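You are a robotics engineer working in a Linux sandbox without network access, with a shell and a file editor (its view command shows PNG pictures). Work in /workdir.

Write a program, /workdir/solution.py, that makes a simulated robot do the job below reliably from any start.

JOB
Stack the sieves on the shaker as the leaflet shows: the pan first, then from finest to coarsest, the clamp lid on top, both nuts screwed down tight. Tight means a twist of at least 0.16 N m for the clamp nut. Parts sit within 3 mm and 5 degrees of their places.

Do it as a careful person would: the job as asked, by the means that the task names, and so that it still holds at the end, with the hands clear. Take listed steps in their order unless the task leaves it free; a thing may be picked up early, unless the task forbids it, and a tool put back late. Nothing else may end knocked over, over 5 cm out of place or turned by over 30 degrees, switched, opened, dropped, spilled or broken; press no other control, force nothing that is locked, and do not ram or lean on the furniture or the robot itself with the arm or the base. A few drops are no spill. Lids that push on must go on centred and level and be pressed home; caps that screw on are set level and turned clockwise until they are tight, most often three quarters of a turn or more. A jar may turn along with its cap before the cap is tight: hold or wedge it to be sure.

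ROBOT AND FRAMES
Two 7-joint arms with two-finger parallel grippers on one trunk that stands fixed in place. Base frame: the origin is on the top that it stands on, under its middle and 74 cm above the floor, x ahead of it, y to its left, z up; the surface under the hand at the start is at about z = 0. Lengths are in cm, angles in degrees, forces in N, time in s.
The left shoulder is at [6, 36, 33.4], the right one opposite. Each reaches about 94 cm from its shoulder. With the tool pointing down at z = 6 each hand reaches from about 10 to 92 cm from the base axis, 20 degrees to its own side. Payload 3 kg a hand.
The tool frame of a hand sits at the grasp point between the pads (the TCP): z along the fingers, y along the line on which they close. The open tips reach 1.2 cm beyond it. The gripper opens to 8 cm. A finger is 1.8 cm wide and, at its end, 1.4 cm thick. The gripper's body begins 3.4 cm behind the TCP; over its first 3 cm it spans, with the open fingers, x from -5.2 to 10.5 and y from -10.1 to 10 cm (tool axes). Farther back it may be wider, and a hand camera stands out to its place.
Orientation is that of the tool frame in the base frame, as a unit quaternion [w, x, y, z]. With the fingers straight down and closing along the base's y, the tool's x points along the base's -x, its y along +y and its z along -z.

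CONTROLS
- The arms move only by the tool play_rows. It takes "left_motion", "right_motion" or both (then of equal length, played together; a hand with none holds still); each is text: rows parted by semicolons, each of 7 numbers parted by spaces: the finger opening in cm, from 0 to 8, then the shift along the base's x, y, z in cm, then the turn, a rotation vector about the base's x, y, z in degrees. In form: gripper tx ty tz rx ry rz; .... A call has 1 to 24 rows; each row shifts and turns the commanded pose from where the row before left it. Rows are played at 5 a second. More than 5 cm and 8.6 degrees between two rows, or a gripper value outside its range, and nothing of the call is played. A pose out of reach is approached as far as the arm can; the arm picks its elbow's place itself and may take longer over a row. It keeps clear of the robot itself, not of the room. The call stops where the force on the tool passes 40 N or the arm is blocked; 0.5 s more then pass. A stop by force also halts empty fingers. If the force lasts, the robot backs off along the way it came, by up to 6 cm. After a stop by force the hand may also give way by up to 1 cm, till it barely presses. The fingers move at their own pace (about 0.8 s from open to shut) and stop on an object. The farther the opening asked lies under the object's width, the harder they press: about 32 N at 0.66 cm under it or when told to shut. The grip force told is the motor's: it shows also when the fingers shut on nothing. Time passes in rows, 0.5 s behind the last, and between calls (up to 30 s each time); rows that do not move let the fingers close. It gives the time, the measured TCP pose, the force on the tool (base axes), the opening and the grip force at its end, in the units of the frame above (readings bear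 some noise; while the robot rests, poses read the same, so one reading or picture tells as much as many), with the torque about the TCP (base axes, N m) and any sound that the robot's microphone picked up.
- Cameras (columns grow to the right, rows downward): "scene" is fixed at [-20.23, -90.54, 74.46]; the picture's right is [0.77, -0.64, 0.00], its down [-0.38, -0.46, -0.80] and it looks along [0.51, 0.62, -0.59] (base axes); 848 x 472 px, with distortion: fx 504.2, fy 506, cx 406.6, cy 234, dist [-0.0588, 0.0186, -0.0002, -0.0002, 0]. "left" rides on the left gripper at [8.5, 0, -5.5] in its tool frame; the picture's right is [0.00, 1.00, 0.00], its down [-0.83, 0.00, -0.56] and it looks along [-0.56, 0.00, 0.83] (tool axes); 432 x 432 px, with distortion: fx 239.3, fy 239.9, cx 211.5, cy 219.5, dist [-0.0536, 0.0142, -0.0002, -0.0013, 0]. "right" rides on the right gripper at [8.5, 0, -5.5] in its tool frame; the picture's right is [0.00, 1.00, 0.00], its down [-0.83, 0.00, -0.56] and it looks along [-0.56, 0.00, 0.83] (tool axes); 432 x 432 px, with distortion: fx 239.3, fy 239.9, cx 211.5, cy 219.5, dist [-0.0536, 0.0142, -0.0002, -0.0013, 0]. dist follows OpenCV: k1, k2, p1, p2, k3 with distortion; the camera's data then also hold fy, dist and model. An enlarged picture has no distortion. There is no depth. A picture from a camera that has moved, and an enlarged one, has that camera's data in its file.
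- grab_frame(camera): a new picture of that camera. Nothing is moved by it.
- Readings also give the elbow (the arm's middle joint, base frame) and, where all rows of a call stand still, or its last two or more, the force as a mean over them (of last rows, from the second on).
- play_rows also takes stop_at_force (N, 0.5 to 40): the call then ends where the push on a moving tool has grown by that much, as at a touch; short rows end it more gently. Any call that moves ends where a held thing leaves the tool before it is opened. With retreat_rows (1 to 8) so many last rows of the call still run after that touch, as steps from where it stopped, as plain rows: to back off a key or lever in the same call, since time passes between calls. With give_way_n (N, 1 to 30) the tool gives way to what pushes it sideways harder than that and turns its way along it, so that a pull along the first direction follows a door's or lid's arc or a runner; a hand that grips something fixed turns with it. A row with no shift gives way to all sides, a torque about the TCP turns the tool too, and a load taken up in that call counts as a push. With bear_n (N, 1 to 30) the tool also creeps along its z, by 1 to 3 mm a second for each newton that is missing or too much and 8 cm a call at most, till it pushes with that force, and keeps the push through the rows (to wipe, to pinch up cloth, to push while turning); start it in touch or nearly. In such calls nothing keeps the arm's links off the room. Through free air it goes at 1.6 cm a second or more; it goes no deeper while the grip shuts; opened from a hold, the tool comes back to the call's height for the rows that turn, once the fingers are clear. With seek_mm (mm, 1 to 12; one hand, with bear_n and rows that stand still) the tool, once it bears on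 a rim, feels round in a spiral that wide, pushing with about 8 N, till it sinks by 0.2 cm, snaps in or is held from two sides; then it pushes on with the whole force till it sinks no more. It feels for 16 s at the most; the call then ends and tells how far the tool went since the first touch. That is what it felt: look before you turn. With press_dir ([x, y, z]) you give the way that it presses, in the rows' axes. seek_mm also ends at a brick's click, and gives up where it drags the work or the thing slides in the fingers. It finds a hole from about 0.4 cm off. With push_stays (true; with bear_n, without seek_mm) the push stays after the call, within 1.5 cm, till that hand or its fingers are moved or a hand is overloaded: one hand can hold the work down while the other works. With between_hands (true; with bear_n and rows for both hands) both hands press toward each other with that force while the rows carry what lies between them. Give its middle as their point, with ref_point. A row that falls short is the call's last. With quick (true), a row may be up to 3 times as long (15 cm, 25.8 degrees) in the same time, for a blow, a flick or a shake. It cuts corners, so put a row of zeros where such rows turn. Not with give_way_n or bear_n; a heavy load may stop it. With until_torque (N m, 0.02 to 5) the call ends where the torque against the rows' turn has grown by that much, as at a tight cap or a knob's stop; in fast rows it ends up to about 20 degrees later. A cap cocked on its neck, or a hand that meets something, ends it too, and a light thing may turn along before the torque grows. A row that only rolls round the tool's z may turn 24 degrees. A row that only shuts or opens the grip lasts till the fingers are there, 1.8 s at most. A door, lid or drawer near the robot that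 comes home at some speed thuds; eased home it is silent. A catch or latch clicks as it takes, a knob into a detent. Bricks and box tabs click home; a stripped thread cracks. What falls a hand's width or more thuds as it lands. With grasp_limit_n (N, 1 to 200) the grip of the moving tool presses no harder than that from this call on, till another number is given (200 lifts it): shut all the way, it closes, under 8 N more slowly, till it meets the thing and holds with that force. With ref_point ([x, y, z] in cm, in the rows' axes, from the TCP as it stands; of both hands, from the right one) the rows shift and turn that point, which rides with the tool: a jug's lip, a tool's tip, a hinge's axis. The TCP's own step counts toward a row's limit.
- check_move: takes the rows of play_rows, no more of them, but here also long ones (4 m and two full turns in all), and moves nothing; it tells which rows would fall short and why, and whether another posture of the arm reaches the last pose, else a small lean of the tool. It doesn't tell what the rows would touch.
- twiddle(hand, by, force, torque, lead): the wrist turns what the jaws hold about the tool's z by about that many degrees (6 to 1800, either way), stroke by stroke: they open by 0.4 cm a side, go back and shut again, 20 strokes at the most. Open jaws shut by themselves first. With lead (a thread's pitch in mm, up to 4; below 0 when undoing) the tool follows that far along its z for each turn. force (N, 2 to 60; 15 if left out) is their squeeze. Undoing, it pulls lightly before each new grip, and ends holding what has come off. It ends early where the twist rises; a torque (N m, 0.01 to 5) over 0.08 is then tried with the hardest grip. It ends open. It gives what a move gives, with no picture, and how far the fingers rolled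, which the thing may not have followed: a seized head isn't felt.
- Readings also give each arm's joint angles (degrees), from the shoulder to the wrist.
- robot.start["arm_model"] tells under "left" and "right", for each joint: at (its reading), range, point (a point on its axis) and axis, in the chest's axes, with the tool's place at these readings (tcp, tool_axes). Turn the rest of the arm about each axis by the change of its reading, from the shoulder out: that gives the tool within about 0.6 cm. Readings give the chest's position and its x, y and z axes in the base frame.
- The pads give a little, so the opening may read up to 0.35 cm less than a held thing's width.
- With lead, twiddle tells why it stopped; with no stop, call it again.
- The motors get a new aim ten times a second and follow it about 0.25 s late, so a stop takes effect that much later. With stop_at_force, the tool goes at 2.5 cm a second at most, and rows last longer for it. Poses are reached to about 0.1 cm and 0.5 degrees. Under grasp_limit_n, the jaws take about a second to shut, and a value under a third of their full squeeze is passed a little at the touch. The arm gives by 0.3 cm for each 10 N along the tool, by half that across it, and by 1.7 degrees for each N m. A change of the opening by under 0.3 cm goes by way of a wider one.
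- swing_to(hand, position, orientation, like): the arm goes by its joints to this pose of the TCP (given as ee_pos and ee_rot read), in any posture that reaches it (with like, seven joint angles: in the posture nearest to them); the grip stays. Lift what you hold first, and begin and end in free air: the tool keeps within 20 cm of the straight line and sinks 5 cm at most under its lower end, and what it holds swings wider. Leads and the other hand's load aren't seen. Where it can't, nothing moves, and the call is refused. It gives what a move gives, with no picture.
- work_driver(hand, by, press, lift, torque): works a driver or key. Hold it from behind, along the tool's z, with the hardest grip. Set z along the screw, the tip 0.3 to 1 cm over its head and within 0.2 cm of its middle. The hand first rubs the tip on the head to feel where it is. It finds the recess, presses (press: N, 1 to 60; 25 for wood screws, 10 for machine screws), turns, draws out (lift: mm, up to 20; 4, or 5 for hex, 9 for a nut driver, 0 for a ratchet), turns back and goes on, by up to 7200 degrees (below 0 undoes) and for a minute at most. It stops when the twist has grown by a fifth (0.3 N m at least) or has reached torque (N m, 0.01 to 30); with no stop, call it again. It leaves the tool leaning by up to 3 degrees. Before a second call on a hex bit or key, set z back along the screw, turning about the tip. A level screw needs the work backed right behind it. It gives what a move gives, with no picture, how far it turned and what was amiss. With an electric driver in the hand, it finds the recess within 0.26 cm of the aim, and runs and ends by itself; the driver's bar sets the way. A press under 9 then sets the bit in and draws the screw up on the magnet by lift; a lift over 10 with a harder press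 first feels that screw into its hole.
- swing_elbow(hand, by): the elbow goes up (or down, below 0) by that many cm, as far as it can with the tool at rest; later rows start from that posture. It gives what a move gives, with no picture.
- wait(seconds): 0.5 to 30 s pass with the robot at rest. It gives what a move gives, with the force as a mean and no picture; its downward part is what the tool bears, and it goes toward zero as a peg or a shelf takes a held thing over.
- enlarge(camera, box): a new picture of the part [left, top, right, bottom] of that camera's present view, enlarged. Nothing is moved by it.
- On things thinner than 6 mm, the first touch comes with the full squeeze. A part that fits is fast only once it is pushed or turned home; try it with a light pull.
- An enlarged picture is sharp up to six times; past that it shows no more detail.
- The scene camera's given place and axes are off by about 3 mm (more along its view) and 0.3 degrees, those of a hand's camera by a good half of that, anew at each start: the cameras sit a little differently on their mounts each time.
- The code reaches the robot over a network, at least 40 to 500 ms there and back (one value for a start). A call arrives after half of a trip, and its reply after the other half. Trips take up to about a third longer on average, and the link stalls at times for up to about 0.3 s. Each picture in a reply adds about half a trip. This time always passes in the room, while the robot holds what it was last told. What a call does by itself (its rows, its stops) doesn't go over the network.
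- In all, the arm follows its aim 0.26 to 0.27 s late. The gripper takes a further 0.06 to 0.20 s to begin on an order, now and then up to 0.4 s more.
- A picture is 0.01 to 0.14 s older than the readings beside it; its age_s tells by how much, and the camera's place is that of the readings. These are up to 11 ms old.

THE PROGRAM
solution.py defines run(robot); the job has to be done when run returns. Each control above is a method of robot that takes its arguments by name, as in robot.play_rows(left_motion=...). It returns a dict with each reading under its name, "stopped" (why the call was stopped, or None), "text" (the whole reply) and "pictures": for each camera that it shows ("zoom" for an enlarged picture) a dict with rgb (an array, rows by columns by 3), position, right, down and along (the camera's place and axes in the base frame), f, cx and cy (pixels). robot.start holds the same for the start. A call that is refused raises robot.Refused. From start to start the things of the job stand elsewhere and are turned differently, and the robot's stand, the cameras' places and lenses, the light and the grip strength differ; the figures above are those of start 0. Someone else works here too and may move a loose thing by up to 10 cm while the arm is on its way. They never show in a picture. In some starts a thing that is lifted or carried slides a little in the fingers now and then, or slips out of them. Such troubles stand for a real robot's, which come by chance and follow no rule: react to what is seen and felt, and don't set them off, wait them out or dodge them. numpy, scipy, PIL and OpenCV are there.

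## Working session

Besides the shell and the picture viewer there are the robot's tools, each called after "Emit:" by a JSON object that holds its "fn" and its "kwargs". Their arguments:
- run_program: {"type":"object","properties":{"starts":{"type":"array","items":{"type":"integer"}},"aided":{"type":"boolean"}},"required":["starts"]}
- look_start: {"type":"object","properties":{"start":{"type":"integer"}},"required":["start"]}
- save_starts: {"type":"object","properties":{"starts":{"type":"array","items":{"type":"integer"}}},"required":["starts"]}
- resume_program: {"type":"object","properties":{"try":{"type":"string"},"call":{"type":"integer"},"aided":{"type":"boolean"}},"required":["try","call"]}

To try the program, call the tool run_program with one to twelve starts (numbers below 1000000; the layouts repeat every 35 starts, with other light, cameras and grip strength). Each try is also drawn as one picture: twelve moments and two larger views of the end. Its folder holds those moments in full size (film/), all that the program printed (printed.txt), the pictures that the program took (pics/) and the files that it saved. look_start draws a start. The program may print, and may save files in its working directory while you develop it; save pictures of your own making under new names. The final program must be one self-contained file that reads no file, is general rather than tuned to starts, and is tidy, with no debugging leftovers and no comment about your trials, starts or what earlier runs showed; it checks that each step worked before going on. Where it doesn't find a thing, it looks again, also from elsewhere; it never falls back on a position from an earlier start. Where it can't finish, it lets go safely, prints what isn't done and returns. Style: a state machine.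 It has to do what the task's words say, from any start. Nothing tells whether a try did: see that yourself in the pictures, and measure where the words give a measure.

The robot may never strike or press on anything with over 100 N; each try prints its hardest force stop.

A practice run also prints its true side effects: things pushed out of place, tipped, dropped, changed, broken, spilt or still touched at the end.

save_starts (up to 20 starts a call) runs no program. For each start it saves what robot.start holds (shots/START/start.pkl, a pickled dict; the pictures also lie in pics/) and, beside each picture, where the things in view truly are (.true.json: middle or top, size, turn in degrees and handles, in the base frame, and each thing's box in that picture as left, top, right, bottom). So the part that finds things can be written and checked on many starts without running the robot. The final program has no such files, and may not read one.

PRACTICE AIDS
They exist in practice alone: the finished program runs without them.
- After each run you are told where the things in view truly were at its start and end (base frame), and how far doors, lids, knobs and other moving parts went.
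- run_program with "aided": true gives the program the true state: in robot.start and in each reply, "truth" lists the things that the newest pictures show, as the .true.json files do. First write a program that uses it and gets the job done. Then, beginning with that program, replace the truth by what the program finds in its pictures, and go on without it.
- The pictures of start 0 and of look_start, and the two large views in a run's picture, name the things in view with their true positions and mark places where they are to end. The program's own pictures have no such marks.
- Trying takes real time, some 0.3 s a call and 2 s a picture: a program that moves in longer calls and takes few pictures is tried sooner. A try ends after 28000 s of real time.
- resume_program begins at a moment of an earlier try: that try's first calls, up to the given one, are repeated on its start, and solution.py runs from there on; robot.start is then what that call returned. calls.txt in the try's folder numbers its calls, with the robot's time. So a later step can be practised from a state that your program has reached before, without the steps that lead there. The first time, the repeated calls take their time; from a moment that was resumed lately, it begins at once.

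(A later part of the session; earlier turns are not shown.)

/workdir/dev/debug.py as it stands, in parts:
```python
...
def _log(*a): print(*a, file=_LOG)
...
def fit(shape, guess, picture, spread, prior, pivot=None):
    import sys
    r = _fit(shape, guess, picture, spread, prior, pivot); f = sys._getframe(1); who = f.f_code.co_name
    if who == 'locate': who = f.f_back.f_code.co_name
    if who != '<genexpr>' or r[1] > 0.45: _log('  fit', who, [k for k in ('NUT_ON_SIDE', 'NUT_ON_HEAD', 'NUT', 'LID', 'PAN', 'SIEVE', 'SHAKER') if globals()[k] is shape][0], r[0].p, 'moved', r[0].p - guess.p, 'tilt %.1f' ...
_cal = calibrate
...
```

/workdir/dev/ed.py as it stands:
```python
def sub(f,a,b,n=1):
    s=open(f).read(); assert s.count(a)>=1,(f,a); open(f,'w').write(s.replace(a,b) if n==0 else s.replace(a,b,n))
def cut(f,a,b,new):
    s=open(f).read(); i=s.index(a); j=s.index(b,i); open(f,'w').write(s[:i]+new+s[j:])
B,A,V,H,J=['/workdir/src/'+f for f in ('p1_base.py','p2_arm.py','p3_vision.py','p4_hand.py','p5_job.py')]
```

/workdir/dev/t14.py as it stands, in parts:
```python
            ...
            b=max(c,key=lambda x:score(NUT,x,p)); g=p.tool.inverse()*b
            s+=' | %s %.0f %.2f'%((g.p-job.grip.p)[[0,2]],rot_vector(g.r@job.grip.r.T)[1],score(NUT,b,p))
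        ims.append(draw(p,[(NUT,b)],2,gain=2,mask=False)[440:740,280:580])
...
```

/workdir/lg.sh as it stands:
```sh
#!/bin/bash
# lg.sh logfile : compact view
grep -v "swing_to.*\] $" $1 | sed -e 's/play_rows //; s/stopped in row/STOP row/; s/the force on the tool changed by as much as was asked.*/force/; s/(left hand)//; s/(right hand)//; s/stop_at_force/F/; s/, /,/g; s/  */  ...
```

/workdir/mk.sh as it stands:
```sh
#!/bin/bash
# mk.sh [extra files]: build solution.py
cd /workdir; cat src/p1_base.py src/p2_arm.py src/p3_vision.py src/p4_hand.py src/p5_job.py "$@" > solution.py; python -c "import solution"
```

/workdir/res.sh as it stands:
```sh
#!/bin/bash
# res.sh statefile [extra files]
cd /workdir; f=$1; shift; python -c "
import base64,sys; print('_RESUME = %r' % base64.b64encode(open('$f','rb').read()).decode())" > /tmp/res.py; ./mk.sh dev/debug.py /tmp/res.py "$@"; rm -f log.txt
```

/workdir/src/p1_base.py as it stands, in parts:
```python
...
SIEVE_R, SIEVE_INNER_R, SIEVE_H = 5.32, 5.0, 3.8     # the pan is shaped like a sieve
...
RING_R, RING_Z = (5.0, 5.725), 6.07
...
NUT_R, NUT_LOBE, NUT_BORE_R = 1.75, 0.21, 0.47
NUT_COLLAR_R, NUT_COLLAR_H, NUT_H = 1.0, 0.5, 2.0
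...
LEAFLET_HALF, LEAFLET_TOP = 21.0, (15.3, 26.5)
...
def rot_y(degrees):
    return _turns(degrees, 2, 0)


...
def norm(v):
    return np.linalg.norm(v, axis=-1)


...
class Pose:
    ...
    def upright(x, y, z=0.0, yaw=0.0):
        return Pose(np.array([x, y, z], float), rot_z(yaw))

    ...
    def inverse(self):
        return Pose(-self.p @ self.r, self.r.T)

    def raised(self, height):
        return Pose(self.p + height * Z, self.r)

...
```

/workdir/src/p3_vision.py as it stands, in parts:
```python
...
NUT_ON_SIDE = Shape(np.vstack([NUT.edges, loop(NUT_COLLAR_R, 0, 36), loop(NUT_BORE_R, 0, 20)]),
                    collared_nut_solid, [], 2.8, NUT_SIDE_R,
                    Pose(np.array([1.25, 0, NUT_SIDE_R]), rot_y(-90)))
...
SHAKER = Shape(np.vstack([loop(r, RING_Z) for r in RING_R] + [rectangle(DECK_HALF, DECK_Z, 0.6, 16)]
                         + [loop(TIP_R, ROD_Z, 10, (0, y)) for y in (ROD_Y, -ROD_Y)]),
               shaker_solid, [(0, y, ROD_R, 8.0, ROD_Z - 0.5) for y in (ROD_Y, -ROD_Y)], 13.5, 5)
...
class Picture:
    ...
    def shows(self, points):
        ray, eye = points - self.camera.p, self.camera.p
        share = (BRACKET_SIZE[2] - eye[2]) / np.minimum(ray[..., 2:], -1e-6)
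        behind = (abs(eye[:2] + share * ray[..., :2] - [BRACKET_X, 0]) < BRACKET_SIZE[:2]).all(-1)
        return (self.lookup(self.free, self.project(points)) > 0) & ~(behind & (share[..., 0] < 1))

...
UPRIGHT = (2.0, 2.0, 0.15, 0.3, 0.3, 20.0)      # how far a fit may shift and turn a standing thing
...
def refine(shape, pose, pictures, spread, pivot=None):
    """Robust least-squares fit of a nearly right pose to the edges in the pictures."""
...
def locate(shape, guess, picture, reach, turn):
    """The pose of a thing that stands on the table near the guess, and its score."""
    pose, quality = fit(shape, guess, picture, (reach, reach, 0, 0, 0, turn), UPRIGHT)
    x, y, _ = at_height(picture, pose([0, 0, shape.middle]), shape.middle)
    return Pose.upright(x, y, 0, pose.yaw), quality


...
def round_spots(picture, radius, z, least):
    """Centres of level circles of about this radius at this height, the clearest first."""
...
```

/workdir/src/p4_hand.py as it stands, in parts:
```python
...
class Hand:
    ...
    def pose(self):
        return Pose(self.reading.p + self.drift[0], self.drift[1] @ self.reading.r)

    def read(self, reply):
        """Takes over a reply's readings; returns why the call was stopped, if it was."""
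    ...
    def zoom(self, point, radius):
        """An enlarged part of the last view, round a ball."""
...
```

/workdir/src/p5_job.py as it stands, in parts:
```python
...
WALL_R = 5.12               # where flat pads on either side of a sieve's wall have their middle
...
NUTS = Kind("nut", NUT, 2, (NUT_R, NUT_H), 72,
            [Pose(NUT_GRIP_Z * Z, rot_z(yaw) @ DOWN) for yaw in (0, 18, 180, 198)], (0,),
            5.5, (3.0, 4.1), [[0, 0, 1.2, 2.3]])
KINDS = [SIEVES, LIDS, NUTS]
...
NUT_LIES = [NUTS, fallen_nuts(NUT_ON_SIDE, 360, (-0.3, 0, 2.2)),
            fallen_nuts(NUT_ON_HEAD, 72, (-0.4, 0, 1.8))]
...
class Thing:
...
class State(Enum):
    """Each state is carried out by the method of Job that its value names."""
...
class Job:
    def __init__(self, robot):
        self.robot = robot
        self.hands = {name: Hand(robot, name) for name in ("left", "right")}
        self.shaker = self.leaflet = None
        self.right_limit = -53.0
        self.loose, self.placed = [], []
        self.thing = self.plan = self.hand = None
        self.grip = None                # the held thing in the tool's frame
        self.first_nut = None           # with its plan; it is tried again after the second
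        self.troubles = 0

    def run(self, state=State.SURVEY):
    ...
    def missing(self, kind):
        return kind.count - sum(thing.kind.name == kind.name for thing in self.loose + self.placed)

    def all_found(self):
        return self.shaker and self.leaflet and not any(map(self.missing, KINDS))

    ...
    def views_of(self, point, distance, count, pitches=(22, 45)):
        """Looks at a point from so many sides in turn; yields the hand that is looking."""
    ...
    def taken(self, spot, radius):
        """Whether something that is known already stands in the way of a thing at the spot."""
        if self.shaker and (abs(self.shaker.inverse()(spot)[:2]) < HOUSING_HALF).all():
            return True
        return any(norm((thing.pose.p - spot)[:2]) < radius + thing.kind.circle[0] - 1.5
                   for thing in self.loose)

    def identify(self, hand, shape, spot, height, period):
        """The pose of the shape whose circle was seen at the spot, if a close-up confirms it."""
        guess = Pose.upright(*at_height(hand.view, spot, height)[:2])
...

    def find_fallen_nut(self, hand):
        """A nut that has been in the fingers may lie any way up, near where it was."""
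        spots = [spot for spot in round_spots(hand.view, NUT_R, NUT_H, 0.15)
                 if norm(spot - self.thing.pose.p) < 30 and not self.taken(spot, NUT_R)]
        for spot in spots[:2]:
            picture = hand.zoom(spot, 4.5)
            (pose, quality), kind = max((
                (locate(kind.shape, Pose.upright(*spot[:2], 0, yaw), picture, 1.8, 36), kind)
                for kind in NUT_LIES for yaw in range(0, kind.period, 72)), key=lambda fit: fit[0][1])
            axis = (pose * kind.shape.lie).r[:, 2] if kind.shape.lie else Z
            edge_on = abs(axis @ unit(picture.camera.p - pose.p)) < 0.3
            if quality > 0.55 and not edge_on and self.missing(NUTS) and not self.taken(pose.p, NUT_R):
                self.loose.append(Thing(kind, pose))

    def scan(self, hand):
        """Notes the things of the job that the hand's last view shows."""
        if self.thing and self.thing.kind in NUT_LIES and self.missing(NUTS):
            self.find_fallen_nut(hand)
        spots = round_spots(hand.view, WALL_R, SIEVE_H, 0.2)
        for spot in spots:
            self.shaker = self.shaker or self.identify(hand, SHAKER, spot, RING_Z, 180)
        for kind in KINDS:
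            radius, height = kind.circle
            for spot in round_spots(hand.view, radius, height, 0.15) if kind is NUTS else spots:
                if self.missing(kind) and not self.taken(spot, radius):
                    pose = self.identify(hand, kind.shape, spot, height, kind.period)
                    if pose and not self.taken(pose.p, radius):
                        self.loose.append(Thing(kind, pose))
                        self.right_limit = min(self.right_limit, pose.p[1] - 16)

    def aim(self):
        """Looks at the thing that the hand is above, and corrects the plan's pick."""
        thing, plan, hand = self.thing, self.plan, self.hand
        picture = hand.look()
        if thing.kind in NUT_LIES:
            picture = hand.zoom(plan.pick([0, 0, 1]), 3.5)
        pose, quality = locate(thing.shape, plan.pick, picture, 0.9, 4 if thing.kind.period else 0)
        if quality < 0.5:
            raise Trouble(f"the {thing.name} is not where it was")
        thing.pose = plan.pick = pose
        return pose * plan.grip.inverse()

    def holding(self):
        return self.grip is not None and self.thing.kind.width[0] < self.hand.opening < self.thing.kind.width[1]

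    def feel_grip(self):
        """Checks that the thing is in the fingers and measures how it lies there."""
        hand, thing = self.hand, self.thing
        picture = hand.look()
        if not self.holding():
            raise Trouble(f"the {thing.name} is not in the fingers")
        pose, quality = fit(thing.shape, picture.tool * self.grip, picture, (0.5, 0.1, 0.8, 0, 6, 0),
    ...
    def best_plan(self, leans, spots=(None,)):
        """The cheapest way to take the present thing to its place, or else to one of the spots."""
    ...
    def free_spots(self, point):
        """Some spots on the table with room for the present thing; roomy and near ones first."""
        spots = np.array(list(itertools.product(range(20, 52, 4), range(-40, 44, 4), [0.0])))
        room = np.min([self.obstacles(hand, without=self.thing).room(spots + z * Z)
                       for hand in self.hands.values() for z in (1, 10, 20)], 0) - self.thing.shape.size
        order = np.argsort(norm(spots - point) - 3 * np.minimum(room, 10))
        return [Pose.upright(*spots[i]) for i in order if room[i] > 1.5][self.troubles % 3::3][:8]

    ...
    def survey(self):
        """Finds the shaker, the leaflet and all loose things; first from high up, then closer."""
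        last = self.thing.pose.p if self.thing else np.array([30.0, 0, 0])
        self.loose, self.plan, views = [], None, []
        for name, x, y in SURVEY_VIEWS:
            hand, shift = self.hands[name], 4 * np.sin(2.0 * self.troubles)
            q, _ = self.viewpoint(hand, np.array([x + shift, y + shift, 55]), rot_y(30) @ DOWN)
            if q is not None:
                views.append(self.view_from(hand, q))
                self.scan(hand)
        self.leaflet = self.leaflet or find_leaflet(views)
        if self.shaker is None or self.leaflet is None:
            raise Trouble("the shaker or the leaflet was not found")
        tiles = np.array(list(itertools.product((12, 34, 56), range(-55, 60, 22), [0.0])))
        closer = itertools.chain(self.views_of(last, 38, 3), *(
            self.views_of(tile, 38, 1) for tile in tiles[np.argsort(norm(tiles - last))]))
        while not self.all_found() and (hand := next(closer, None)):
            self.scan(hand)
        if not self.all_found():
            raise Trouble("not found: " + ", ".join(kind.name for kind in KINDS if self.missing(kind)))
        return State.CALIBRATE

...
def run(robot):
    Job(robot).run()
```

Emit:
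{"fn": "resume_program", "kwargs": {"try": "029_start28", "call": 518}}

```text
start 28: the program crashed; ended at 866 s after 6 calls; force stops 0; side effects: none; picture: runs/033_start28/film.png
truly, at the start (base frame, cm): sieve pan middle [18.4, -12.5, 1.9], turned 58.0 degrees; finest sieve middle [16.8, 49.1, 1.9], turned -88.0 degrees; fine sieve middle [37.4, -14.7, 1.9], turned -94.0 degrees; coarse sieve middle [26.8, 29.8, 1.9], turned 83.0 degrees; coarsest sieve middle [25.7, -41.7, 1.9], turned -175.0 degrees; clamp lid middle [43.1, 38.3, 2.1], turned 91.0 degrees; clamp nut middle [34.1, -29.1, 1.0], turned 136.0 degrees; clamp nut middle [43.4, 3.7, 1.0], turned 98.0 degrees; leaflet middle [59.4, 5.0, 13.3], turned -91.0 degrees
truly, at the end (base frame, cm): sieve pan middle [30.1, 9.9, 7.2], turned 92.0 degrees; finest sieve middle [30.0, 9.9, 10.2], turned -143.0 degrees; fine sieve middle [30.0, 10.0, 13.2], turned 61.0 degrees; coarse sieve middle [30.0, 10.1, 16.2], turned 12.0 degrees; coarsest sieve middle [30.0, 10.0, 19.2], turned -59.0 degrees; clamp lid middle [30.1, 10.0, 22.4], turned 90.0 degrees; clamp nut middle [32.2, -32.2, 1.0], turned 122.0 degrees; clamp nut middle [30.1, 19.0, 23.4], turned 70.0 degrees; leaflet middle [59.4, 5.0, 13.3], turned -91.0 degrees
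Traceback (most recent call last):
  File "solution.py", line 1554, in run
    job, name = _restore(base64.b64decode(_RESUME), _Robot(robot)); return _resumed(job, State(name))
                                                                           ~~~~~~~~^^^^^^^^^^^^^^^^^^
  File "solution.py", line 1556, in _resumed
    def _resumed(job, state): job.run(state)
                              ~~~~~~~^^^^^^^
  File "solution.py", line 939, in run
    state = getattr(self, state.value)()
  File "solution.py", line 1526, in g
    try: return f(self, *a, **k)
                ~^^^^^^^^^^^^^^^
  File "solution.py", line 1239, in survey
    self.scan(hand)
    ~~~~~~~~~^^^^^^
  File "solution.py", line 1081, in scan
    self.find_fallen_nut(hand)
    ~~~~~~~~~~~~~~~~~~~~^^^^^^
  File "solution.py", line 1070, in find_fallen_nut
    (pose, quality), kind = max((
                            ~~~^^
  File "solution.py", line 1071, in <genexpr>
    (locate(kind.shape, Pose.upright(*spot[:2], 0, yaw), picture, 1.8, 36), kind)
     ~~~~~~^^^^^^^^^^^^^^^^^^^^^^^^^^^^^^^^^^^^^^^^^^^^^^^^^^^^^^^^^^^^^^^
  File "solution.py", line 595, in locate
    pose, quality = fit(shape, guess, picture, (reach, reach, 0, 0, 0, turn), UPRIGHT)
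    ^^^^^^^^^^^^^
TypeError: cannot unpack non-iterable NoneType object
```

```bash
cd /workdir && sed -i "s/'yaw %.0f q %.2f' % (r\[0\].yaw, r\[1\])); return r/'yaw %.0f q %.2f' % (r[0].yaw, r[1]))\n    return r/" dev/debug.py && ./res.sh runs/029_start28/st_0518_survey.pkl
```

```text
(no output)
```

Emit:
{"fn": "resume_program", "kwargs": {"try": "029_start28", "call": 518}}

```text
start 28: the program ran to its end; ended at 1167 s after 90 calls; force stops 0; side effects: none; picture: runs/034_start28/film.png
truly, at the start (base frame, cm): sieve pan middle [18.4, -12.5, 1.9], turned 58.0 degrees; finest sieve middle [16.8, 49.1, 1.9], turned -88.0 degrees; fine sieve middle [37.4, -14.7, 1.9], turned -94.0 degrees; coarse sieve middle [26.8, 29.8, 1.9], turned 83.0 degrees; coarsest sieve middle [25.7, -41.7, 1.9], turned -175.0 degrees; clamp lid middle [43.1, 38.3, 2.1], turned 91.0 degrees; clamp nut middle [34.1, -29.1, 1.0], turned 136.0 degrees; clamp nut middle [43.4, 3.7, 1.0], turned 98.0 degrees; leaflet middle [59.4, 5.0, 13.3], turned -91.0 degrees
truly, at the end (base frame, cm): sieve pan middle [30.1, 9.9, 7.2], turned 92.0 degrees; finest sieve middle [30.0, 9.9, 10.2], turned -143.0 degrees; fine sieve middle [30.0, 10.0, 13.2], turned 61.0 degrees; coarse sieve middle [30.0, 10.1, 16.2], turned 12.0 degrees; coarsest sieve middle [30.0, 10.0, 19.2], turned -59.0 degrees; clamp lid middle [30.1, 10.0, 22.4], turned 90.0 degrees; clamp nut middle [30.0, 1.4, 23.4], turned 80.0 degrees; clamp nut middle [30.1, 19.0, 23.4], turned 70.0 degrees
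The stack is built and clamped.
```

```bash
cd /workdir && ./lg.sh runs/034_start28/log.txt 220 | head -90; ls runs/034_start28
```

```text
SURVEY begins after call 518
 #519 856s l p[34.36,-29.21,13.04] F[0.3,1.4,-0.7] T[-0.01,-0.02,-0.01] w8.01 q[59,42,9,87,-8,51,-189] 
 fit <genexpr> NUT_ON_SIDE [20.41 -8.6 0. ] moved [ 0.01 -0.45 0. ] tilt 0.0 yaw -45 q 0.47
 fit identify NUT [77.61 5.02 -0.01] moved [-0.13 -0.11 -0.01] tilt 0.0 yaw 1 q 0.24
 fit <genexpr> NUT [ 32.27 -32.37 -0.04] moved [-0.58 -0.67 -0.04] tilt 0.0 yaw -22 q 0.86
 fit <genexpr> NUT_ON_HEAD [ 32.12 -32.59 -0.03] moved [-0.73 -0.89 -0.03] tilt 0.0 yaw 14 q 0.53
 fit <genexpr> NUT_ON_SIDE [51.02 -6.41 0.01] moved [-1.18 2.34 0.01] tilt 0.0 yaw -3 q 0.53
 fit <genexpr> NUT_ON_SIDE [ 52.32 -10.85 0. ] moved [ 0.12 -2.1 0. ] tilt 0.2 yaw 87 q 0.62
 fit <genexpr> NUT_ON_SIDE [50.92 -6.24 -0. ] moved [-1.28 2.51 -0. ] tilt 0.1 yaw 179 q 0.68
 fit <genexpr> NUT_ON_SIDE [50.91 -6.93 0. ] moved [-1.29 1.82 0. ] tilt 0.1 yaw 180 q 0.71
 fit <genexpr> NUT_ON_SIDE [ 52.16 -10.34 -0. ] moved [-0.04 -1.59 -0. ] tilt 0.2 yaw -93 q 0.48
 shaker [29.92 10.02 0. ] r[ 0. 0. -0.2] leaflet [49.8 6.1 0. ] r[ 0. 0. -1.] [('nut',array([ 32.28,-32.36, 0. ]))]
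CALIBRATE begins after call 539
INSPECT begins after call 539
 pitches []
CHOOSE begins after call 539
 plan nut left grip [0. 0. 1.9] pick [ 32.28 -32.36 0. ] r[ 0. 0. 121.5] [65. 48. 5. 80. -5. 53. 31.] place [29.94 1.1 23.93] r[ 0. -0. 79.9] [ 57. -18. -2. 145. -1. 53. -26.] 0.6s
APPROACH begins after call 539
 fit aim NUT [ 32.19 -32.42 0. ] moved [-0.08 -0.06 0. ] tilt 0.0 yaw 122 q 0.61
 #548 910s l {'F': 8} p[32.34,-32.39,5.27] F[-0.4,-0.4,-0.2] T[0.02,-0.01,0.01] w5.5 q[64,54,6,78,-7,48,32]   err [ 0.1 -0.03 -0.1 ] [ 0. 0.03 -0.23]
 pick [ 32.19 -32.42 0. ] r[ 0. 0. 121.9]
GRASP begins after call 548
 fit aim NUT [ 32.25 -32.47 -0.06] moved [ 0.05 -0.05 -0.06] tilt 0.1 yaw 122 q 0.66
 #552 915s l {'F': 5} p[32.12,-32.29,1.86] F[0.1,-0.1,-0.4] T[0.01,0.03,0.0] w5.5 q[64,58,6,77,-7,46,33]   err [-0.14 0.12 -0.01] [ 0. 0.06 -0.03]
 #553 916s l p[32.24,-32.4,1.88] F[0.4,0.6,-0.3] T[0.01,-0.03,-0.02] w5.5 q[64,58,6,76,-7,46,33]   err [-0.02 0.01 0.01] [ 0. 0.06 -0.03]
 #554 917s l p[32.24,-32.39,1.87] F[-0.2,0.0,-0.1] T[0.0,-0.01,-0.02] w3.54 q[64,58,6,76,-7,46,33] 
 fit feel_grip NUT [ 32.22 -32.69 -0.08] moved [ 0. -0.25 -0.08] tilt 0.6 yaw 122 q 0.64
 grip [-0.03 0. 1.9 ] [-0.04 -0.05 -0.03] w 3.54 score 0
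 #557 921s l p[32.18,-32.47,10.83] F[0.4,0.6,-0.2] T[0.01,-0.04,0.02] w3.54 q[64,48,7,79,-7,53,33]   err [-0.08 -0.06 -0.03] [0.02 0.06 0.04]
 fit feel_grip NUT [ 32.19 -32.82 8.87] moved [ 0.01 -0.29 -0.1 ] tilt 0.1 yaw 122 q 0.74
 grip [-0.03 0. 1.9 ] [-0.04 -0.05 -0.03] w 3.54 score 0
 pick [ 32.21 -32.44 0. ] r[ 0. 0. 122.1]
CARRY begins after call 559
 fit feel_grip NUT [29.7 0.9 26.85] moved [-0.21 -0.12 -0.03] tilt 1.0 yaw 80 q 0.83
 grip [-0.03 0. 1.9 ] [-0.04 -0.05 -0.03] w 3.54 score 0
START_NUT begins after call 563
 #564 930s l {'F': 6} p[29.96,1.14,27.29] F[-0.3,-0.5,-0.4] T[0.04,-0.01,0.02] w3.54 q[56,-17,0,147,0,50,-27]   err [-0. 0.01 -0.02] [-0.32 0.08 0.02]
 fit feel_grip NUT [29.71 0.95 25.36] moved [-0.2 -0.13 -0.04] tilt 0.4 yaw 80 q 0.81
 grip [-0.03 0. 1.9 ] [-0.04 -0.05 -0.03] w 3.54 score 0
 #567 932s l p[30.05,1.16,26.4] F[-1.0,-0.2,-0.1] T[0.0,-0.03,0.03] w3.54 q[56,-16,0,147,-1,49,-26]   err [0.08 0.02 0.07] [ 0.2 -0.38 -0.01]
 #568 933s l p[29.96,1.05,26.3] F[-0.4,0.2,-0.2] T[0.04,0.01,0.02] w3.54 q[56,-16,0,147,0,49,-26]   err [-0.04 -0.1 -0.06] [ 0.09 0.26 -0.01]
 #569 934s l p[29.94,1.16,26.31] F[0.5,0.3,0.0] T[-0.01,-0.02,-0.02] w3.54 q[56,-16,0,147,0,49,-26]   err [-0.03 0.05 -0.01] [ 0.1 0.06 -0.01]
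 #570 939s l {'bear_n': 4,'seek_mm': 3} p[30.19,1.21,25.05] F[0.4,-0.4,0.8] T[-0.02,-0.05,0.01] w3.57 q[55,-15,0,148,0,47,-27] ['the left tool went since the first touch: [0.22,0.11,-0.69]','STOP row 6 : it sank and bear
SCREW begins after call 570
 #571 1007s twiddle l {'by': 1800,'torque': 0.3,'lead': 1.25} p[30.17,1.29,24.68] F[-0.2,0.5,0.1] T[0.02,0.0,0.02] w5.47 q[60,-14,-5,148,-1,46,-197] ['fingers rolled: 1070.0','strokes: 7']
 fit see_nut NUT [30.02 1.12 22.84] moved [0.09 0.02 0.03] tilt 0.2 yaw 18 q 0.72
 #574 1009s l {'F': 8} p[29.94,1.13,24.66] F[1.1,0.2,-0.5] T[-0.03,0.0,-0.04] w5.47 q[60,-14,-4,148,-1,46,-196]   err [-0.03 -0.01 -0.05] [0. 0. 0.]
 #575 1076s twiddle l {'by': 1800,'torque': 0.3,'lead': 1.25} p[29.81,1.12,24.34] F[-0.6,0.4,-0.6] T[0.01,-0.03,0.01] w5.47 q[54,-14,1,149,0,46,-187] ['fingers rolled: 890.0','strokes: 6']
 fit see_nut NUT [29.97 1.14 22.49] moved [0.04 0.04 0.05] tilt 0.2 yaw -7 q 0.72
 #578 1078s l {'F': 8} p[30.04,1.16,24.3] F[-0.2,-0.2,-0.4] T[0.04,0.02,-0.04] w5.47 q[54,-14,1,148,0,46,-187]   err [ 0.07 0.03 -0.09] [0. 0. 0.]
 #579 1115s twiddle l {'by': 1800,'torque': 0.3,'lead': 1.25} p[30.14,1.21,24.32] F[0.0,0.0,0.8] T[-0.01,0.01,0.0] w5.48 q[36,-15,20,148,7,46,-37] ['fingers rolled: 183.0','strokes: 4','stopped: the twist at the wrist ro
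 fit see_nut NUT [29.92 1.1 22.39] moved [-0.01 0.01 -0.07] tilt 0.0 yaw 8 q 0.74
RELEASE begins after call 581
 #582 1118s l p[30.14,1.21,24.32] F[0.7,0.5,0.3] T[0.0,-0.01,-0.01] w5.48 q[36,-15,20,148,7,46,-37] 
 #583 1120s l {'F': 6} p[30.13,1.14,27.16] F[0.4,-0.1,0.7] T[0.0,0.0,0.0] w5.48 q[36,-18,19,146,8,50,-37]   err [-0.01 -0.07 -0.16] [0. 0. 0.]
 #584 1121s l p[30.16,1.13,30.77] F[-0.5,-0.2,0.0] T[0.0,0.01,-0.01] w5.48 q[36,-21,18,143,8,56,-38]   err [ 0.03 -0.01 0.07] [ 0.08 0.08 -0. ]
CHECK begins after call 584
 #585 1123s l p[30.17,1.12,30.78] F[0.5,0.0,0.1] T[0.02,-0.02,0.03] w8.0 q[36,-21,18,143,8,56,-38] 
 fit see_nut NUT [29.9 1.12 22.28] moved [-0.04 0.02 0.04] tilt 0.2 yaw 8 q 0.78
CHOOSE begins after call 587
 plan nut right grip [0. 0. 1.9] pick [ 39.98 -12.02 0. ] r[ 0. 0. 91.7] [ 30. 5. 5. 153. -1. 22. -56.] place [30.05 18.9 23.93] r[ 0. 0. 79.9] [ 69. 11. -2. 111. 1. 58. -14.] 0.0s
REACH_NUT begins after call 587
 fit see_nut NUT [30.08 18.91 22.27] moved [ 0.02 0.01 -0.47] tilt 0.2 yaw -2 q 0.75
 #595 1137s r p[30.06,18.88,27.7] F[0.2,0.3,0.3] T[-0.04,0.01,-0.02] w5.45 q[66,12,0,111,0,57,-14]   err [0.04 0.04 0.02] [-0.23 0.3 0.29]
 #596 1140s r {'F': 5} p[30.02,18.88,24.19] F[-0.5,0.0,-0.7] T[-0.02,-0.01,0.01] w5.45 q[66,14,0,114,0,51,-14]   err [-0. 0.04 0.01] [ 0.3 -0.15 0.2 ]
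SCREW begins after call 596
 #597 1154s twiddle r {'by': 1800,'torque': 0.3,'lead': 1.25} p[30.1,18.86,24.15] F[-0.2,0.1,-0.3] T[-0.01,0.0,-0.02] w5.62 q[65,14,1,114,0,51,-12] ['fingers rolled: 1.0','strokes: 2','stopped: the twist at the wrist ros
 fit see_nut NUT [30.06 18.91 22.36] moved [0.01 0.01 0.1 ] tilt 0.1 yaw -2 q 0.76
RELEASE begins after call 599
 #600 1157s r p[30.1,18.86,24.15] F[0.2,-0.6,-0.6] T[-0.01,-0.01,-0.01] w5.62 q[65,14,1,114,0,51,-12] 
 #601 1158s r {'F': 6} p[30.17,18.81,27.09] F[0.1,0.3,-0.4] T[0.0,0.01,-0.01] w5.62 q[65,12,1,112,0,55,-12]   err [ 0.07 -0.05 -0.06] [0. 0. 0.]
 #602 1160s r p[30.12,18.8,30.96] F[-0.8,0.3,0.8] T[-0.01,0.03,-0.02] w5.62 q[65,10,2,110,0,60,-12]   err [-0.05 -0.01 0.12] [ 0.07 -0.09 -0. ]
CHECK begins after call 602
 #603 1161s r p[30.11,18.79,30.92] F[-0.3,-0.2,-0.1] T[-0.01,0.03,-0.01] w8.0 q[65,10,2,110,0,60,-12] 
 fit see_nut NUT [30.08 18.87 22.27] moved [ 0.03 -0.03 0.03] tilt 0.2 yaw -2 q 0.72
CHOOSE begins after call 605
 plan nut right grip [0. 0. 1.9] pick [ 39.98 -12.02 0. ] r[ 0. 0. 91.7] [ 30. 5. 5. 153. -1. 22. -56.] place [30.05 18.9 23.93] r[ 0. 0. 79.9] [ 69. 11. -2. 111. 1. 58. -14.] 0.0s
PARK begins after call 605

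calls.txt
film
film.png
log.txt
pics
printed.txt
solution.py
st_0518_survey.pkl
st_0539_approach.pkl
st_0539_calibrate.pkl
st_0539_choose.pkl
st_0539_inspect.pkl
st_0548_grasp.pkl
st_0559_carry.pkl
st_0563_start_nut.pkl
st_0570_screw.pkl
st_0581_release.pkl
st_0584_check.pkl
st_0587_choose.pkl
st_0587_reach_nut.pkl
st_0596_screw.pkl
st_0599_release.pkl
st_0602_check.pkl
st_0605_choose.pkl
st_0605_park.pkl
```

```bash
cd /workdir && cat > /tmp/e.py <<'EOF'
exec(open('dev/ed.py').read())
sub(J,'''            return True
        return any(norm((thing.pose.p - spot)''','''            return True
        if self.leaflet:
            back, side, _ = self.leaflet.inverse()(spot)
            if back > -1 and abs(side) < LEAFLET_HALF + 1:
                return True
        return any(norm((thing.pose.p - spot)''')
EOF
python /tmp/e.py
cat > /tmp/topple.py <<'EOF'
def _resumed(job, state):
    job.thing = job.loose[0]
    turned = Pose(np.zeros(3), rot_y(80)); lowest = turned(NUT_ON_SIDE.edges[:, :3])[:, 2].min()
    job.plan = job.best_plan((45, -30), [s * turned.raised(-lowest) for s in job.free_spots(job.thing.pose.p)])
    job.run(State.APPROACH)
EOF
./res.sh runs/034_start28/st_0539_choose.pkl /tmp/topple.py
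```

```text
(no output)
```

Emit:
{"fn": "resume_program", "kwargs": {"try": "034_start28", "call": 539}}

```text
start 28: the program ran to its end; ended at 1398 s after 215 calls; force stops 0; side effects: none; picture: runs/035_start28/film.png
truly, at the start (base frame, cm): sieve pan middle [18.4, -12.5, 1.9], turned 58.0 degrees; finest sieve middle [16.8, 49.1, 1.9], turned -88.0 degrees; fine sieve middle [37.4, -14.7, 1.9], turned -94.0 degrees; coarse sieve middle [26.8, 29.8, 1.9], turned 83.0 degrees; coarsest sieve middle [25.7, -41.7, 1.9], turned -175.0 degrees; clamp lid middle [43.1, 38.3, 2.1], turned 91.0 degrees; clamp nut middle [34.1, -29.1, 1.0], turned 136.0 degrees; clamp nut middle [43.4, 3.7, 1.0], turned 98.0 degrees; leaflet middle [59.4, 5.0, 13.3], turned -91.0 degrees
truly, at the end (base frame, cm): sieve pan middle [30.1, 9.9, 7.2], turned 92.0 degrees; finest sieve middle [30.0, 9.9, 10.2], turned -143.0 degrees; fine sieve middle [30.0, 10.0, 13.2], turned 61.0 degrees; coarse sieve middle [30.0, 10.1, 16.2], turned 12.0 degrees; coarsest sieve middle [30.0, 10.0, 19.2], turned -59.0 degrees; clamp lid middle [30.1, 10.0, 22.4], turned 90.0 degrees; clamp nut middle [30.2, 1.2, 23.4], turned 8.0 degrees; clamp nut middle [30.1, 19.0, 23.4], turned 70.0 degrees
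The stack is built and clamped.
```

```bash
cd /workdir && ./lg.sh runs/035_start28/log.txt 200 | grep -v "^ #" | head -90; cat runs/035_start28/printed.txt
```

```text
APPROACH begins after call 539
 fit aim NUT [ 32.27 -32.32 -0.11] moved [-0. 0.04 -0.11] tilt 0.1 yaw -166 q 0.83
 pick [ 32.38 -32.29 0. ] r[ -0. -0. -166.2]
GRASP begins after call 545
 fit aim NUT [ 32.2 -32.31 -0.03] moved [-0.18 -0.01 -0.03] tilt 0.1 yaw -166 q 0.69
 fit feel_grip NUT [ 32.24 -32.26 0.04] moved [0. 0.03 0.08] tilt 0.6 yaw -166 q 0.81
 grip [1.01 0.04 1.7 ] [0.04 0.02 0.21] w 3.73 score 0
 fit feel_grip NUT [ 32.27 -32.3 8.97] moved [-0.01 0.02 0.09] tilt 0.6 yaw -167 q 0.86
 grip [1.01 0.04 1.7 ] [0.04 0.02 0.21] w 3.73 score 0
 pick [ 32.25 -32.29 0. ] r[ -0. -0. -166.2]
CARRY begins after call 557
 fit feel_grip NUT [ 31.93 -35.85 10.8 ] moved [ 0.01 0.07 -0.07] tilt 81.2 yaw 0 q 0.77
 grip [1.01 0.04 1.7 ] [0.04 0.02 0.21] w 3.7 score 0
SET_DOWN begins after call 561
SURVEY begins after call 566
 fit <genexpr> NUT_ON_SIDE [ 4.81 -30.26 0. ] moved [-1.34 -2.91 0. ] tilt 0.0 yaw -46 q 0.49
 fit <genexpr> NUT_ON_SIDE [ 4.67 -30.41 0.01] moved [-1.48 -3.06 0.01] tilt 0.0 yaw -47 q 0.49
 fit identify NUT [ 33.66 -34.89 0. ] moved [ 0.14 -0.07 0. ] tilt 0.0 yaw 11 q 0.25
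 fit <genexpr> NUT_ON_SIDE [ 33.62 -35.33 0.01] moved [ 0.02 -0.03 0.01] tilt 0.1 yaw 180 q 0.58
 fit <genexpr> NUT_ON_SIDE [ 5.53 -27.67 0. ] moved [-0.77 -0.02 0. ] tilt 0.0 yaw 109 q 0.46
 fit <genexpr> NUT_ON_SIDE [ 5.23 -27.75 -0. ] moved [-1.07 -0.1 -0. ] tilt 0.0 yaw 108 q 0.49
 fit <genexpr> NUT_ON_SIDE [ 4.51 -27.49 0. ] moved [-1.79 0.16 0. ] tilt 0.0 yaw -79 q 0.52
 fit <genexpr> NUT_ON_SIDE [ 4.55 -27.47 0.01] moved [-1.75 0.18 0.01] tilt 0.0 yaw -78 q 0.53
 fit identify NUT [ 33.58 -35.56 -0. ] moved [ 0.07 0.05 -0. ] tilt 0.0 yaw -24 q 0.31
 fit <genexpr> NUT_ON_SIDE [ 33.66 -35.68 0.01] moved [ 0.06 -0.08 0.01] tilt 0.0 yaw 2 q 0.51
 fit <genexpr> NUT_ON_SIDE [ 33.65 -35.56 -0.02] moved [ 0.05 0.04 -0.02] tilt 0.0 yaw -179 q 0.58
 fit <genexpr> NUT_ON_SIDE [ 5.3 -44.65 -0. ] moved [-1.75 -0.95 -0. ] tilt 0.1 yaw 89 q 0.49
 fit <genexpr> NUT_ON_SIDE [ 6.05 -44.15 -0.01] moved [-1. -0.45 -0.01] tilt 0.2 yaw -91 q 0.61
 fit <genexpr> NUT_ON_SIDE [ 5.92 -44.15 0. ] moved [-1.13 -0.45 0. ] tilt 0.2 yaw -91 q 0.56
 fit identify NUT [ 33.78 -35.51 -0.01] moved [ 0.18 0.21 -0.01] tilt 0.0 yaw 18 q 0.34
 fit <genexpr> NUT_ON_SIDE [ 25.66 -56.35 0. ] moved [ 0.16 -0.8 0. ] tilt 0.1 yaw -13 q 0.59
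 fit <genexpr> NUT_ON_SIDE [ 25.79 -56.75 0. ] moved [ 0.29 -1.2 0. ] tilt 0.0 yaw 173 q 0.48
 fit <genexpr> NUT_ON_SIDE [ 25.82 -56.49 0. ] moved [ 0.32 -0.94 0. ] tilt 0.0 yaw 173 q 0.48
 fit <genexpr> NUT_ON_SIDE [ 25.37 -57.64 -0. ] moved [-0.13 -2.09 -0. ] tilt 0.1 yaw -13 q 0.55
 fit <genexpr> NUT_ON_SIDE [ 33.66 -35.35 -0.09] moved [-0.54 0.7 -0.09] tilt 0.1 yaw 0 q 0.56
 fit <genexpr> NUT_ON_SIDE [ 33.66 -35.33 -0.01] moved [-0.54 0.72 -0.01] tilt 0.0 yaw -178 q 0.57
 fit <genexpr> NUT_ON_SIDE [ 33.66 -35.34 -0.01] moved [-0.54 0.71 -0.01] tilt 0.0 yaw -178 q 0.56
 fit identify NUT [ 33.64 -35.37 0.01] moved [0.04 0.02 0.01] tilt 0.0 yaw 28 q 0.21
 fit <genexpr> NUT_ON_SIDE [ 33.71 -35.82 -0. ] moved [-0.04 -0.22 -0. ] tilt 0.0 yaw 0 q 0.60
 fit <genexpr> NUT_ON_SIDE [ 33.72 -35.65 0.01] moved [-0.03 -0.05 0.01] tilt 0.0 yaw 5 q 0.52
 fit <genexpr> NUT_ON_SIDE [ 35.68 -35.07 -0.01] moved [ 1.93 0.53 -0.01] tilt 0.1 yaw 179 q 0.53
 fit <genexpr> NUT_ON_SIDE [ 33.65 -35.1 -0.04] moved [-0.1 0.5 -0.04] tilt 0.1 yaw -180 q 0.55
 fit <genexpr> NUT_ON_SIDE [ 15.82 -56.9 -0. ] moved [ 1.72 -1.95 -0. ] tilt 0.0 yaw -32 q 0.70
 fit <genexpr> NUT_ON_SIDE [ 16.24 -57.2 0. ] moved [ 2.14 -2.25 0. ] tilt 0.0 yaw 151 q 0.72
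 fit <genexpr> NUT_ON_SIDE [ 15.69 -57.11 0.02] moved [ 1.59 -2.16 0.02] tilt 0.0 yaw -32 q 0.68
 fit <genexpr> NUT_ON_SIDE [ 33.67 -35.9 -0.02] moved [ 0.07 0. -0.02] tilt 0.1 yaw 1 q 0.48
 fit <genexpr> NUT_ON_SIDE [ 16.27 -57.23 0.01] moved [ 1.57 -1.83 0.01] tilt 0.0 yaw -33 q 0.51
 fit <genexpr> NUT_ON_SIDE [ 16.38 -57.05 0.01] moved [ 1.68 -1.65 0.01] tilt 0.0 yaw -33 q 0.52
 fit <genexpr> NUT_ON_SIDE [ 33.97 -36.57 -0.02] moved [-0.08 0.08 -0.02] tilt 0.0 yaw 17 q 0.58
 fit <genexpr> NUT_ON_SIDE [ 34.05 -37. 0. ] moved [-0. -0.35 0. ] tilt 0.0 yaw 18 q 0.50
 fit <genexpr> NUT_ON_SIDE [ 41.32 -58.89 0. ] moved [ 1.87 -3.04 0. ] tilt 0.0 yaw 18 q 0.49
 fit <genexpr> NUT_ON_SIDE [ 41.01 -57.97 -0. ] moved [ 1.56 -2.12 -0. ] tilt 0.0 yaw 19 q 0.48
 fit <genexpr> NUT_ON_SIDE [ 41.17 -56.87 0. ] moved [ 1.72 -1.02 0. ] tilt 0.0 yaw -162 q 0.47
 fit <genexpr> NUT_ON_SIDE [ 21.54 -56.29 0. ] moved [ 0.09 -1.19 0. ] tilt 0.0 yaw -3 q 0.53
 fit <genexpr> NUT_ON_SIDE [ 22. -57.2 0. ] moved [ 0.55 -2.1 0. ] tilt 0.0 yaw 177 q 0.48
 fit <genexpr> NUT_ON_SIDE [ 22.04 -56.26 -0. ] moved [ 0.59 -1.16 -0. ] tilt 0.0 yaw 177 q 0.47
 fit <genexpr> NUT_ON_SIDE [ 21.49 -57.3 -0. ] moved [ 0.04 -2.2 -0. ] tilt 0.0 yaw -3 q 0.50
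 fit <genexpr> NUT_ON_SIDE [ 33.54 -35.31 0.01] moved [-0.51 0.14 0.01] tilt 0.0 yaw -179 q 0.61
 fit <genexpr> NUT_ON_SIDE [ 33.56 -35.34 -0.01] moved [-0.49 0.11 -0.01] tilt 0.1 yaw -180 q 0.59
 fit <genexpr> NUT_ON_SIDE [ 50.88 -57.82 -0. ] moved [-1.32 -2.42 -0. ] tilt 0.0 yaw -8 q 0.55
 shaker [29.92 10.02 0. ] r[ 0. 0. -0.2] leaflet [49.8 6.1 0. ] r[ 0. 0. -1.] [('nut',array([ 33.54,-35.31, 0. ]))]
CALIBRATE begins after call 631
INSPECT begins after call 631
 pitches []
CHOOSE begins after call 631
 plan nut right grip [0.84 0. 2.06] pick [ 33.54 -35.31 0. ] r[ -0. -0. -179.1] [ 28. -2. -27. 157. -1. 54. -179.] place [ 32. -32. 1.03] r[ 0. 75. 0.] [ -5. 9. 11. 146. 3. 69. 4.] 0.2s
APPROACH begins after call 631
 fit aim NUT_ON_SIDE [ 33.55 -35.29 -0.2 ] moved [ 0.01 0.02 -0.2 ] tilt 0.0 yaw 180 q 0.78
 pick [ 33.75 -35.28 0. ] r[ 0. 0. 179.7]
GRASP begins after call 637
 fit aim NUT_ON_SIDE [ 33.62 -35.29 -0.02] moved [-0.13 -0.01 -0.02] tilt 0.0 yaw 179 q 0.81
 fit feel_grip NUT_ON_SIDE [ 33.64 -35.21 -0.03] moved [-0.05 0.09 -0.02] tilt 0.7 yaw 179 q 0.92
 grip [0.86 0.06 2.06] [-0.2 -0.4 0.02] w 3.71 score 0
 fit feel_grip NUT_ON_SIDE [ 33.57 -35.34 8.68] moved [-0.07 0.07 -0.25] tilt 1.2 yaw 179 q 0.88
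 grip [0.86 0.06 2.06] [-0.2 -0.4 0.02] w 3.73 score 0
 pick [ 33.67 -35.3 0. ] r[ 0. 0. 178.9]
CARRY begins after call 648
 fit feel_grip NUT_ON_SIDE [ 31.91 -31.91 9.86] moved [-0.14 -0.03 -0.19] tilt 74.5 yaw 0 q 0.86
 grip [0.86 0.06 2.06] [-0.2 -0.4 0.02] w 3.73 score 0
SET_DOWN begins after call 652
SURVEY begins after call 657
 fit <genexpr> NUT [ 33.55 -32.17 -0.06] moved [-0.2 -1.07 -0.06] tilt 0.1 yaw -1 q 0.83
 shaker [29.92 10.02 0. ] r[ 0. 0. -0.2] leaflet [49.8 6.1 0. ] r[ 0. 0. -1.] [('nut',array([ 33.56,-32.12, 0. ]))]
CALIBRATE begins after call 679
INSPECT begins after call 679
 pitches []
CHOOSE begins after call 679
 plan nut left grip [0. 0. 1.9] pick [ 33.56 -32.12 0. ] r[ 0. 0. 142.8] [68. 48. 1. 79. -0. 53. 49.] place [29.94 1.1 23.93] r[ 0. -0. 79.9] [ 57. -18. -2. 145. -1. 53. -26.] 0.5s
APPROACH begins after call 679
The stack is built and clamped.
```

```bash
cd /workdir && cat > /tmp/e.py <<'EOF'
exec(open('dev/ed.py').read())
cut(J,'    def find_fallen_nut(self, hand):','    def aim(self):','''    def scan(self, hand):
        """Notes the things of the job that the hand's last view shows."""
        spots = round_spots(hand.view, WALL_R, SIEVE_H, 0.2)
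        small_spots = round_spots(hand.view, NUT_R, NUT_H, 0.15)
        for spot in spots:
            self.shaker = self.shaker or self.identify(hand, SHAKER, spot, RING_Z, 180)
        for kind in KINDS:
            radius, height = kind.circle
            for spot in small_spots if kind is NUTS else spots:
                if self.missing(kind) and not self.taken(spot, radius):
                    pose = self.identify(hand, kind.shape, spot, height, kind.period)
                    if pose and not self.taken(pose.p, radius):
                        self.loose.append(Thing(kind, pose))
                        self.right_limit = min(self.right_limit, pose.p[1] - 16)
        self.hints.extend(small_spots)

    def find_fallen_nut(self):
        """A nut that has been in the fingers may lie any way up.  The spot where most views
        showed something of its size is looked at from several sides."""
        hints = np.reshape([spot for spot in self.hints if not self.taken(spot, NUT_R)], (-1, 3))
        group = max(norm(hints[:, None] - hints) < 1.5, key=sum, default=[])
        if sum(group) < 2:
            return
        spot, self.hints = hints[group].mean(0), list(hints[~group])
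        pictures = [hand.zoom(spot, 4.5) for hand in self.views_of(spot, 28, 3)]
        best, found = 0.5, None
        for picture, kind in itertools.product(pictures, NUT_LIES):
            for yaw in range(0, kind.period, 72):
                pose, _ = locate(kind.shape, Pose.upright(*spot[:2], 0, yaw), picture, 1.5, 36)
                pose = refine(kind.shape, pose, pictures, UPRIGHT)
                quality = sum(score(kind.shape, pose, each) for each in pictures) / 3
                if quality > best:
                    best, found = quality, Thing(kind, Pose.upright(*pose.p[:2], 0, pose.yaw))
        if found:
            self.loose.append(found)

''')
sub(J,'''        self.loose, self.plan, views = [], None, []
''','''        self.loose, self.hints, self.plan, views = [], [], None, []
''')
sub(J,'''        self.loose, self.placed = [], []
''','''        self.loose, self.placed = [], []
        self.hints = []                 # spots where a view showed something as big as a nut
''')
sub(J,'''            self.scan(hand)
        if not self.all_found():''','''            self.scan(hand)
            if self.missing(NUTS) and self.thing and self.thing.kind in NUT_LIES:
                self.find_fallen_nut()
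        if not self.all_found():''')
EOF
python /tmp/e.py
cat > /tmp/stop.py <<'EOF'
_sc = score
def score(shape, pose, picture):
    import sys
    r = _sc(shape, pose, picture)
    if sys._getframe(2).f_code.co_name == 'find_fallen_nut' and sys._getframe(1).f_code.co_name == '<genexpr>': _log('   joint', NUT_LIES.index([k for k in NUT_LIES if k.shape is shape][0]), pose.p, '%.0f %.2f' % (pose.yaw, r))
    return r
def _resumed(job, state):
    job.survey()
EOF
sed -i "s/if who != '<genexpr>' or r\[1\] > 0.45/if who != 'find_fallen_nut'/" dev/debug.py
./res.sh runs/035_start28/st_0566_survey.pkl /tmp/stop.py
```

```text
(no output)
```

Emit:
{"fn": "resume_program", "kwargs": {"try": "035_start28", "call": 566}}

```text
start 28: the program ran to its end; ended at 999 s after 38 calls; force stops 0; side effects: none; picture: runs/036_start28/film.png
truly, at the start (base frame, cm): sieve pan middle [18.4, -12.5, 1.9], turned 58.0 degrees; finest sieve middle [16.8, 49.1, 1.9], turned -88.0 degrees; fine sieve middle [37.4, -14.7, 1.9], turned -94.0 degrees; coarse sieve middle [26.8, 29.8, 1.9], turned 83.0 degrees; coarsest sieve middle [25.7, -41.7, 1.9], turned -175.0 degrees; clamp lid middle [43.1, 38.3, 2.1], turned 91.0 degrees; clamp nut middle [34.1, -29.1, 1.0], turned 136.0 degrees; clamp nut middle [43.4, 3.7, 1.0], turned 98.0 degrees; leaflet middle [59.4, 5.0, 13.3], turned -91.0 degrees
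truly, at the end (base frame, cm): sieve pan middle [30.1, 9.9, 7.2], turned 92.0 degrees; finest sieve middle [30.0, 9.9, 10.2], turned -143.0 degrees; fine sieve middle [30.0, 10.0, 13.2], turned 61.0 degrees; coarse sieve middle [30.0, 10.1, 16.2], turned 12.0 degrees; coarsest sieve middle [30.0, 10.0, 19.2], turned -59.0 degrees; clamp lid middle [30.1, 10.0, 22.4], turned 90.0 degrees; clamp nut middle [33.2, -35.6, 1.7], turned -90.0 degrees; clamp nut middle [30.1, 19.0, 23.4], turned 70.0 degrees; leaflet middle [59.4, 5.0, 13.3], turned -91.0 degrees
```

```bash
cd /workdir && ./lg.sh runs/036_start28/log.txt 200 | grep -v "^ #" | head -130 | awk '/joint/{printf "%s |", $0; n++; if(n%3==0)print ""; next}{print}' | cut -c1-170; ls runs/036_start28/pics | tail -8
```

```text
SURVEY begins after call 566
 fit identify NUT [ 33.62 -34.67 -0. ] moved [ 0.25 0.15 -0. ] tilt 0.0 yaw 6 q 0.31
 fit identify NUT [ 33.37 -35.23 0. ] moved [0. 0.01 0. ] tilt 0.0 yaw -31 q 0.30
 fit identify NUT [ 33.69 -35.55 0.01] moved [0.15 0.16 0.01] tilt 0.0 yaw 20 q 0.33
 joint 0 [ 33.06 -36.8 0.11] -35 0.28 | joint 0 [ 33.06 -36.8 0.11] -35 0.10 | joint 0 [ 33.06 -36.8 0.11] -35 0.07 |
 joint 1 [ 33.52 -35.34 -0.09] -0 0.49 | joint 1 [ 33.52 -35.34 -0.09] -0 0.54 | joint 1 [ 33.52 -35.34 -0.09] -0 0.51 |
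 joint 1 [ 32.59 -36.2 -0.01] 74 0.25 | joint 1 [ 32.59 -36.2 -0.01] 74 0.15 | joint 1 [ 32.59 -36.2 -0.01] 74 -0.01 |
 joint 1 [ 36.03 -35.87 0.07] -178 0.34 | joint 1 [ 36.03 -35.87 0.07] -178 0.07 | joint 1 [ 36.03 -35.87 0.07] -178 0.12 |
 joint 1 [ 36.01 -35.97 0.04] 180 0.34 | joint 1 [ 36.01 -35.97 0.04] 180 0.07 | joint 1 [ 36.01 -35.97 0.04] 180 0.17 |
 joint 1 [ 33.57 -35.97 -0.05] -106 0.20 | joint 1 [ 33.57 -35.97 -0.05] -106 -0.02 | joint 1 [ 33.57 -35.97 -0.05] -106 -0.00 |
 joint 2 [ 33.82 -36.85 0.02] -44 0.25 | joint 2 [ 33.82 -36.85 0.02] -44 0.07 | joint 2 [ 33.82 -36.85 0.02] -44 0.03 |
 joint 0 [ 33.38 -35.78 -0.01] -9 0.20 | joint 0 [ 33.38 -35.78 -0.01] -9 0.24 | joint 0 [ 33.38 -35.78 -0.01] -9 0.06 |
 joint 1 [ 33.52 -35.34 -0.09] -0 0.49 | joint 1 [ 33.52 -35.34 -0.09] -0 0.53 | joint 1 [ 33.52 -35.34 -0.09] -0 0.52 |
 joint 1 [ 33.97 -35.64 -0.08] 15 0.03 | joint 1 [ 33.97 -35.64 -0.08] 15 0.29 | joint 1 [ 33.97 -35.64 -0.08] 15 0.08 |
 joint 1 [ 33.51 -35.36 0.06] 180 0.69 | joint 1 [ 33.51 -35.36 0.06] 180 0.43 | joint 1 [ 33.51 -35.36 0.06] 180 0.52 |
 joint 1 [ 33.5 -35.36 0.06] 180 0.69 | joint 1 [ 33.5 -35.36 0.06] 180 0.44 | joint 1 [ 33.5 -35.36 0.06] 180 0.52 |
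 joint 1 [ 33.49 -36.44 0.02] -119 0.04 | joint 1 [ 33.49 -36.44 0.02] -119 0.05 | joint 1 [ 33.49 -36.44 0.02] -119 0.04 |
 joint 2 [ 33.24 -35.78 0.01] 27 0.14 | joint 2 [ 33.24 -35.78 0.01] 27 0.25 | joint 2 [ 33.24 -35.78 0.01] 27 0.11 |
 joint 0 [ 32.63 -35.27 0.05] -37 0.07 | joint 0 [ 32.63 -35.27 0.05] -37 0.14 | joint 0 [ 32.63 -35.27 0.05] -37 0.15 |
 joint 1 [ 33.52 -35.34 -0.09] -0 0.49 | joint 1 [ 33.52 -35.34 -0.09] -0 0.54 | joint 1 [ 33.52 -35.34 -0.09] -0 0.51 |
 joint 1 [ 33.56 -35.68 0.01] 3 0.42 | joint 1 [ 33.56 -35.68 0.01] 3 0.29 | joint 1 [ 33.56 -35.68 0.01] 3 0.42 |
 joint 1 [ 35.54 -35.1 0.05] 178 0.17 | joint 1 [ 35.54 -35.1 0.05] 178 0.01 | joint 1 [ 35.54 -35.1 0.05] 178 0.29 |
 joint 1 [ 33.5 -35.36 0.06] 180 0.70 | joint 1 [ 33.5 -35.36 0.06] 180 0.44 | joint 1 [ 33.5 -35.36 0.06] 180 0.52 |
 joint 1 [ 33.21 -34.63 -0.01] -22 0.04 | joint 1 [ 33.21 -34.63 -0.01] -22 0.06 | joint 1 [ 33.21 -34.63 -0.01] -22 0.14 |
 joint 2 [ 33.04 -35.57 -0.09] 19 0.02 | joint 2 [ 33.04 -35.57 -0.09] 19 0.16 | joint 2 [ 33.04 -35.57 -0.09] 19 0.21 |
 shaker [29.92 10.02 0. ] r[ 0. 0. -0.2] leaflet [49.8 6.1 0. ] r[ 0. 0. -1.] [('nut',array([ 33.5 ,-35.36, 0. ]))]

657_right.json
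657_right.png
658_zoom.json
658_zoom.png
661_right.json
661_right.png
662_zoom.json
662_zoom.png
```

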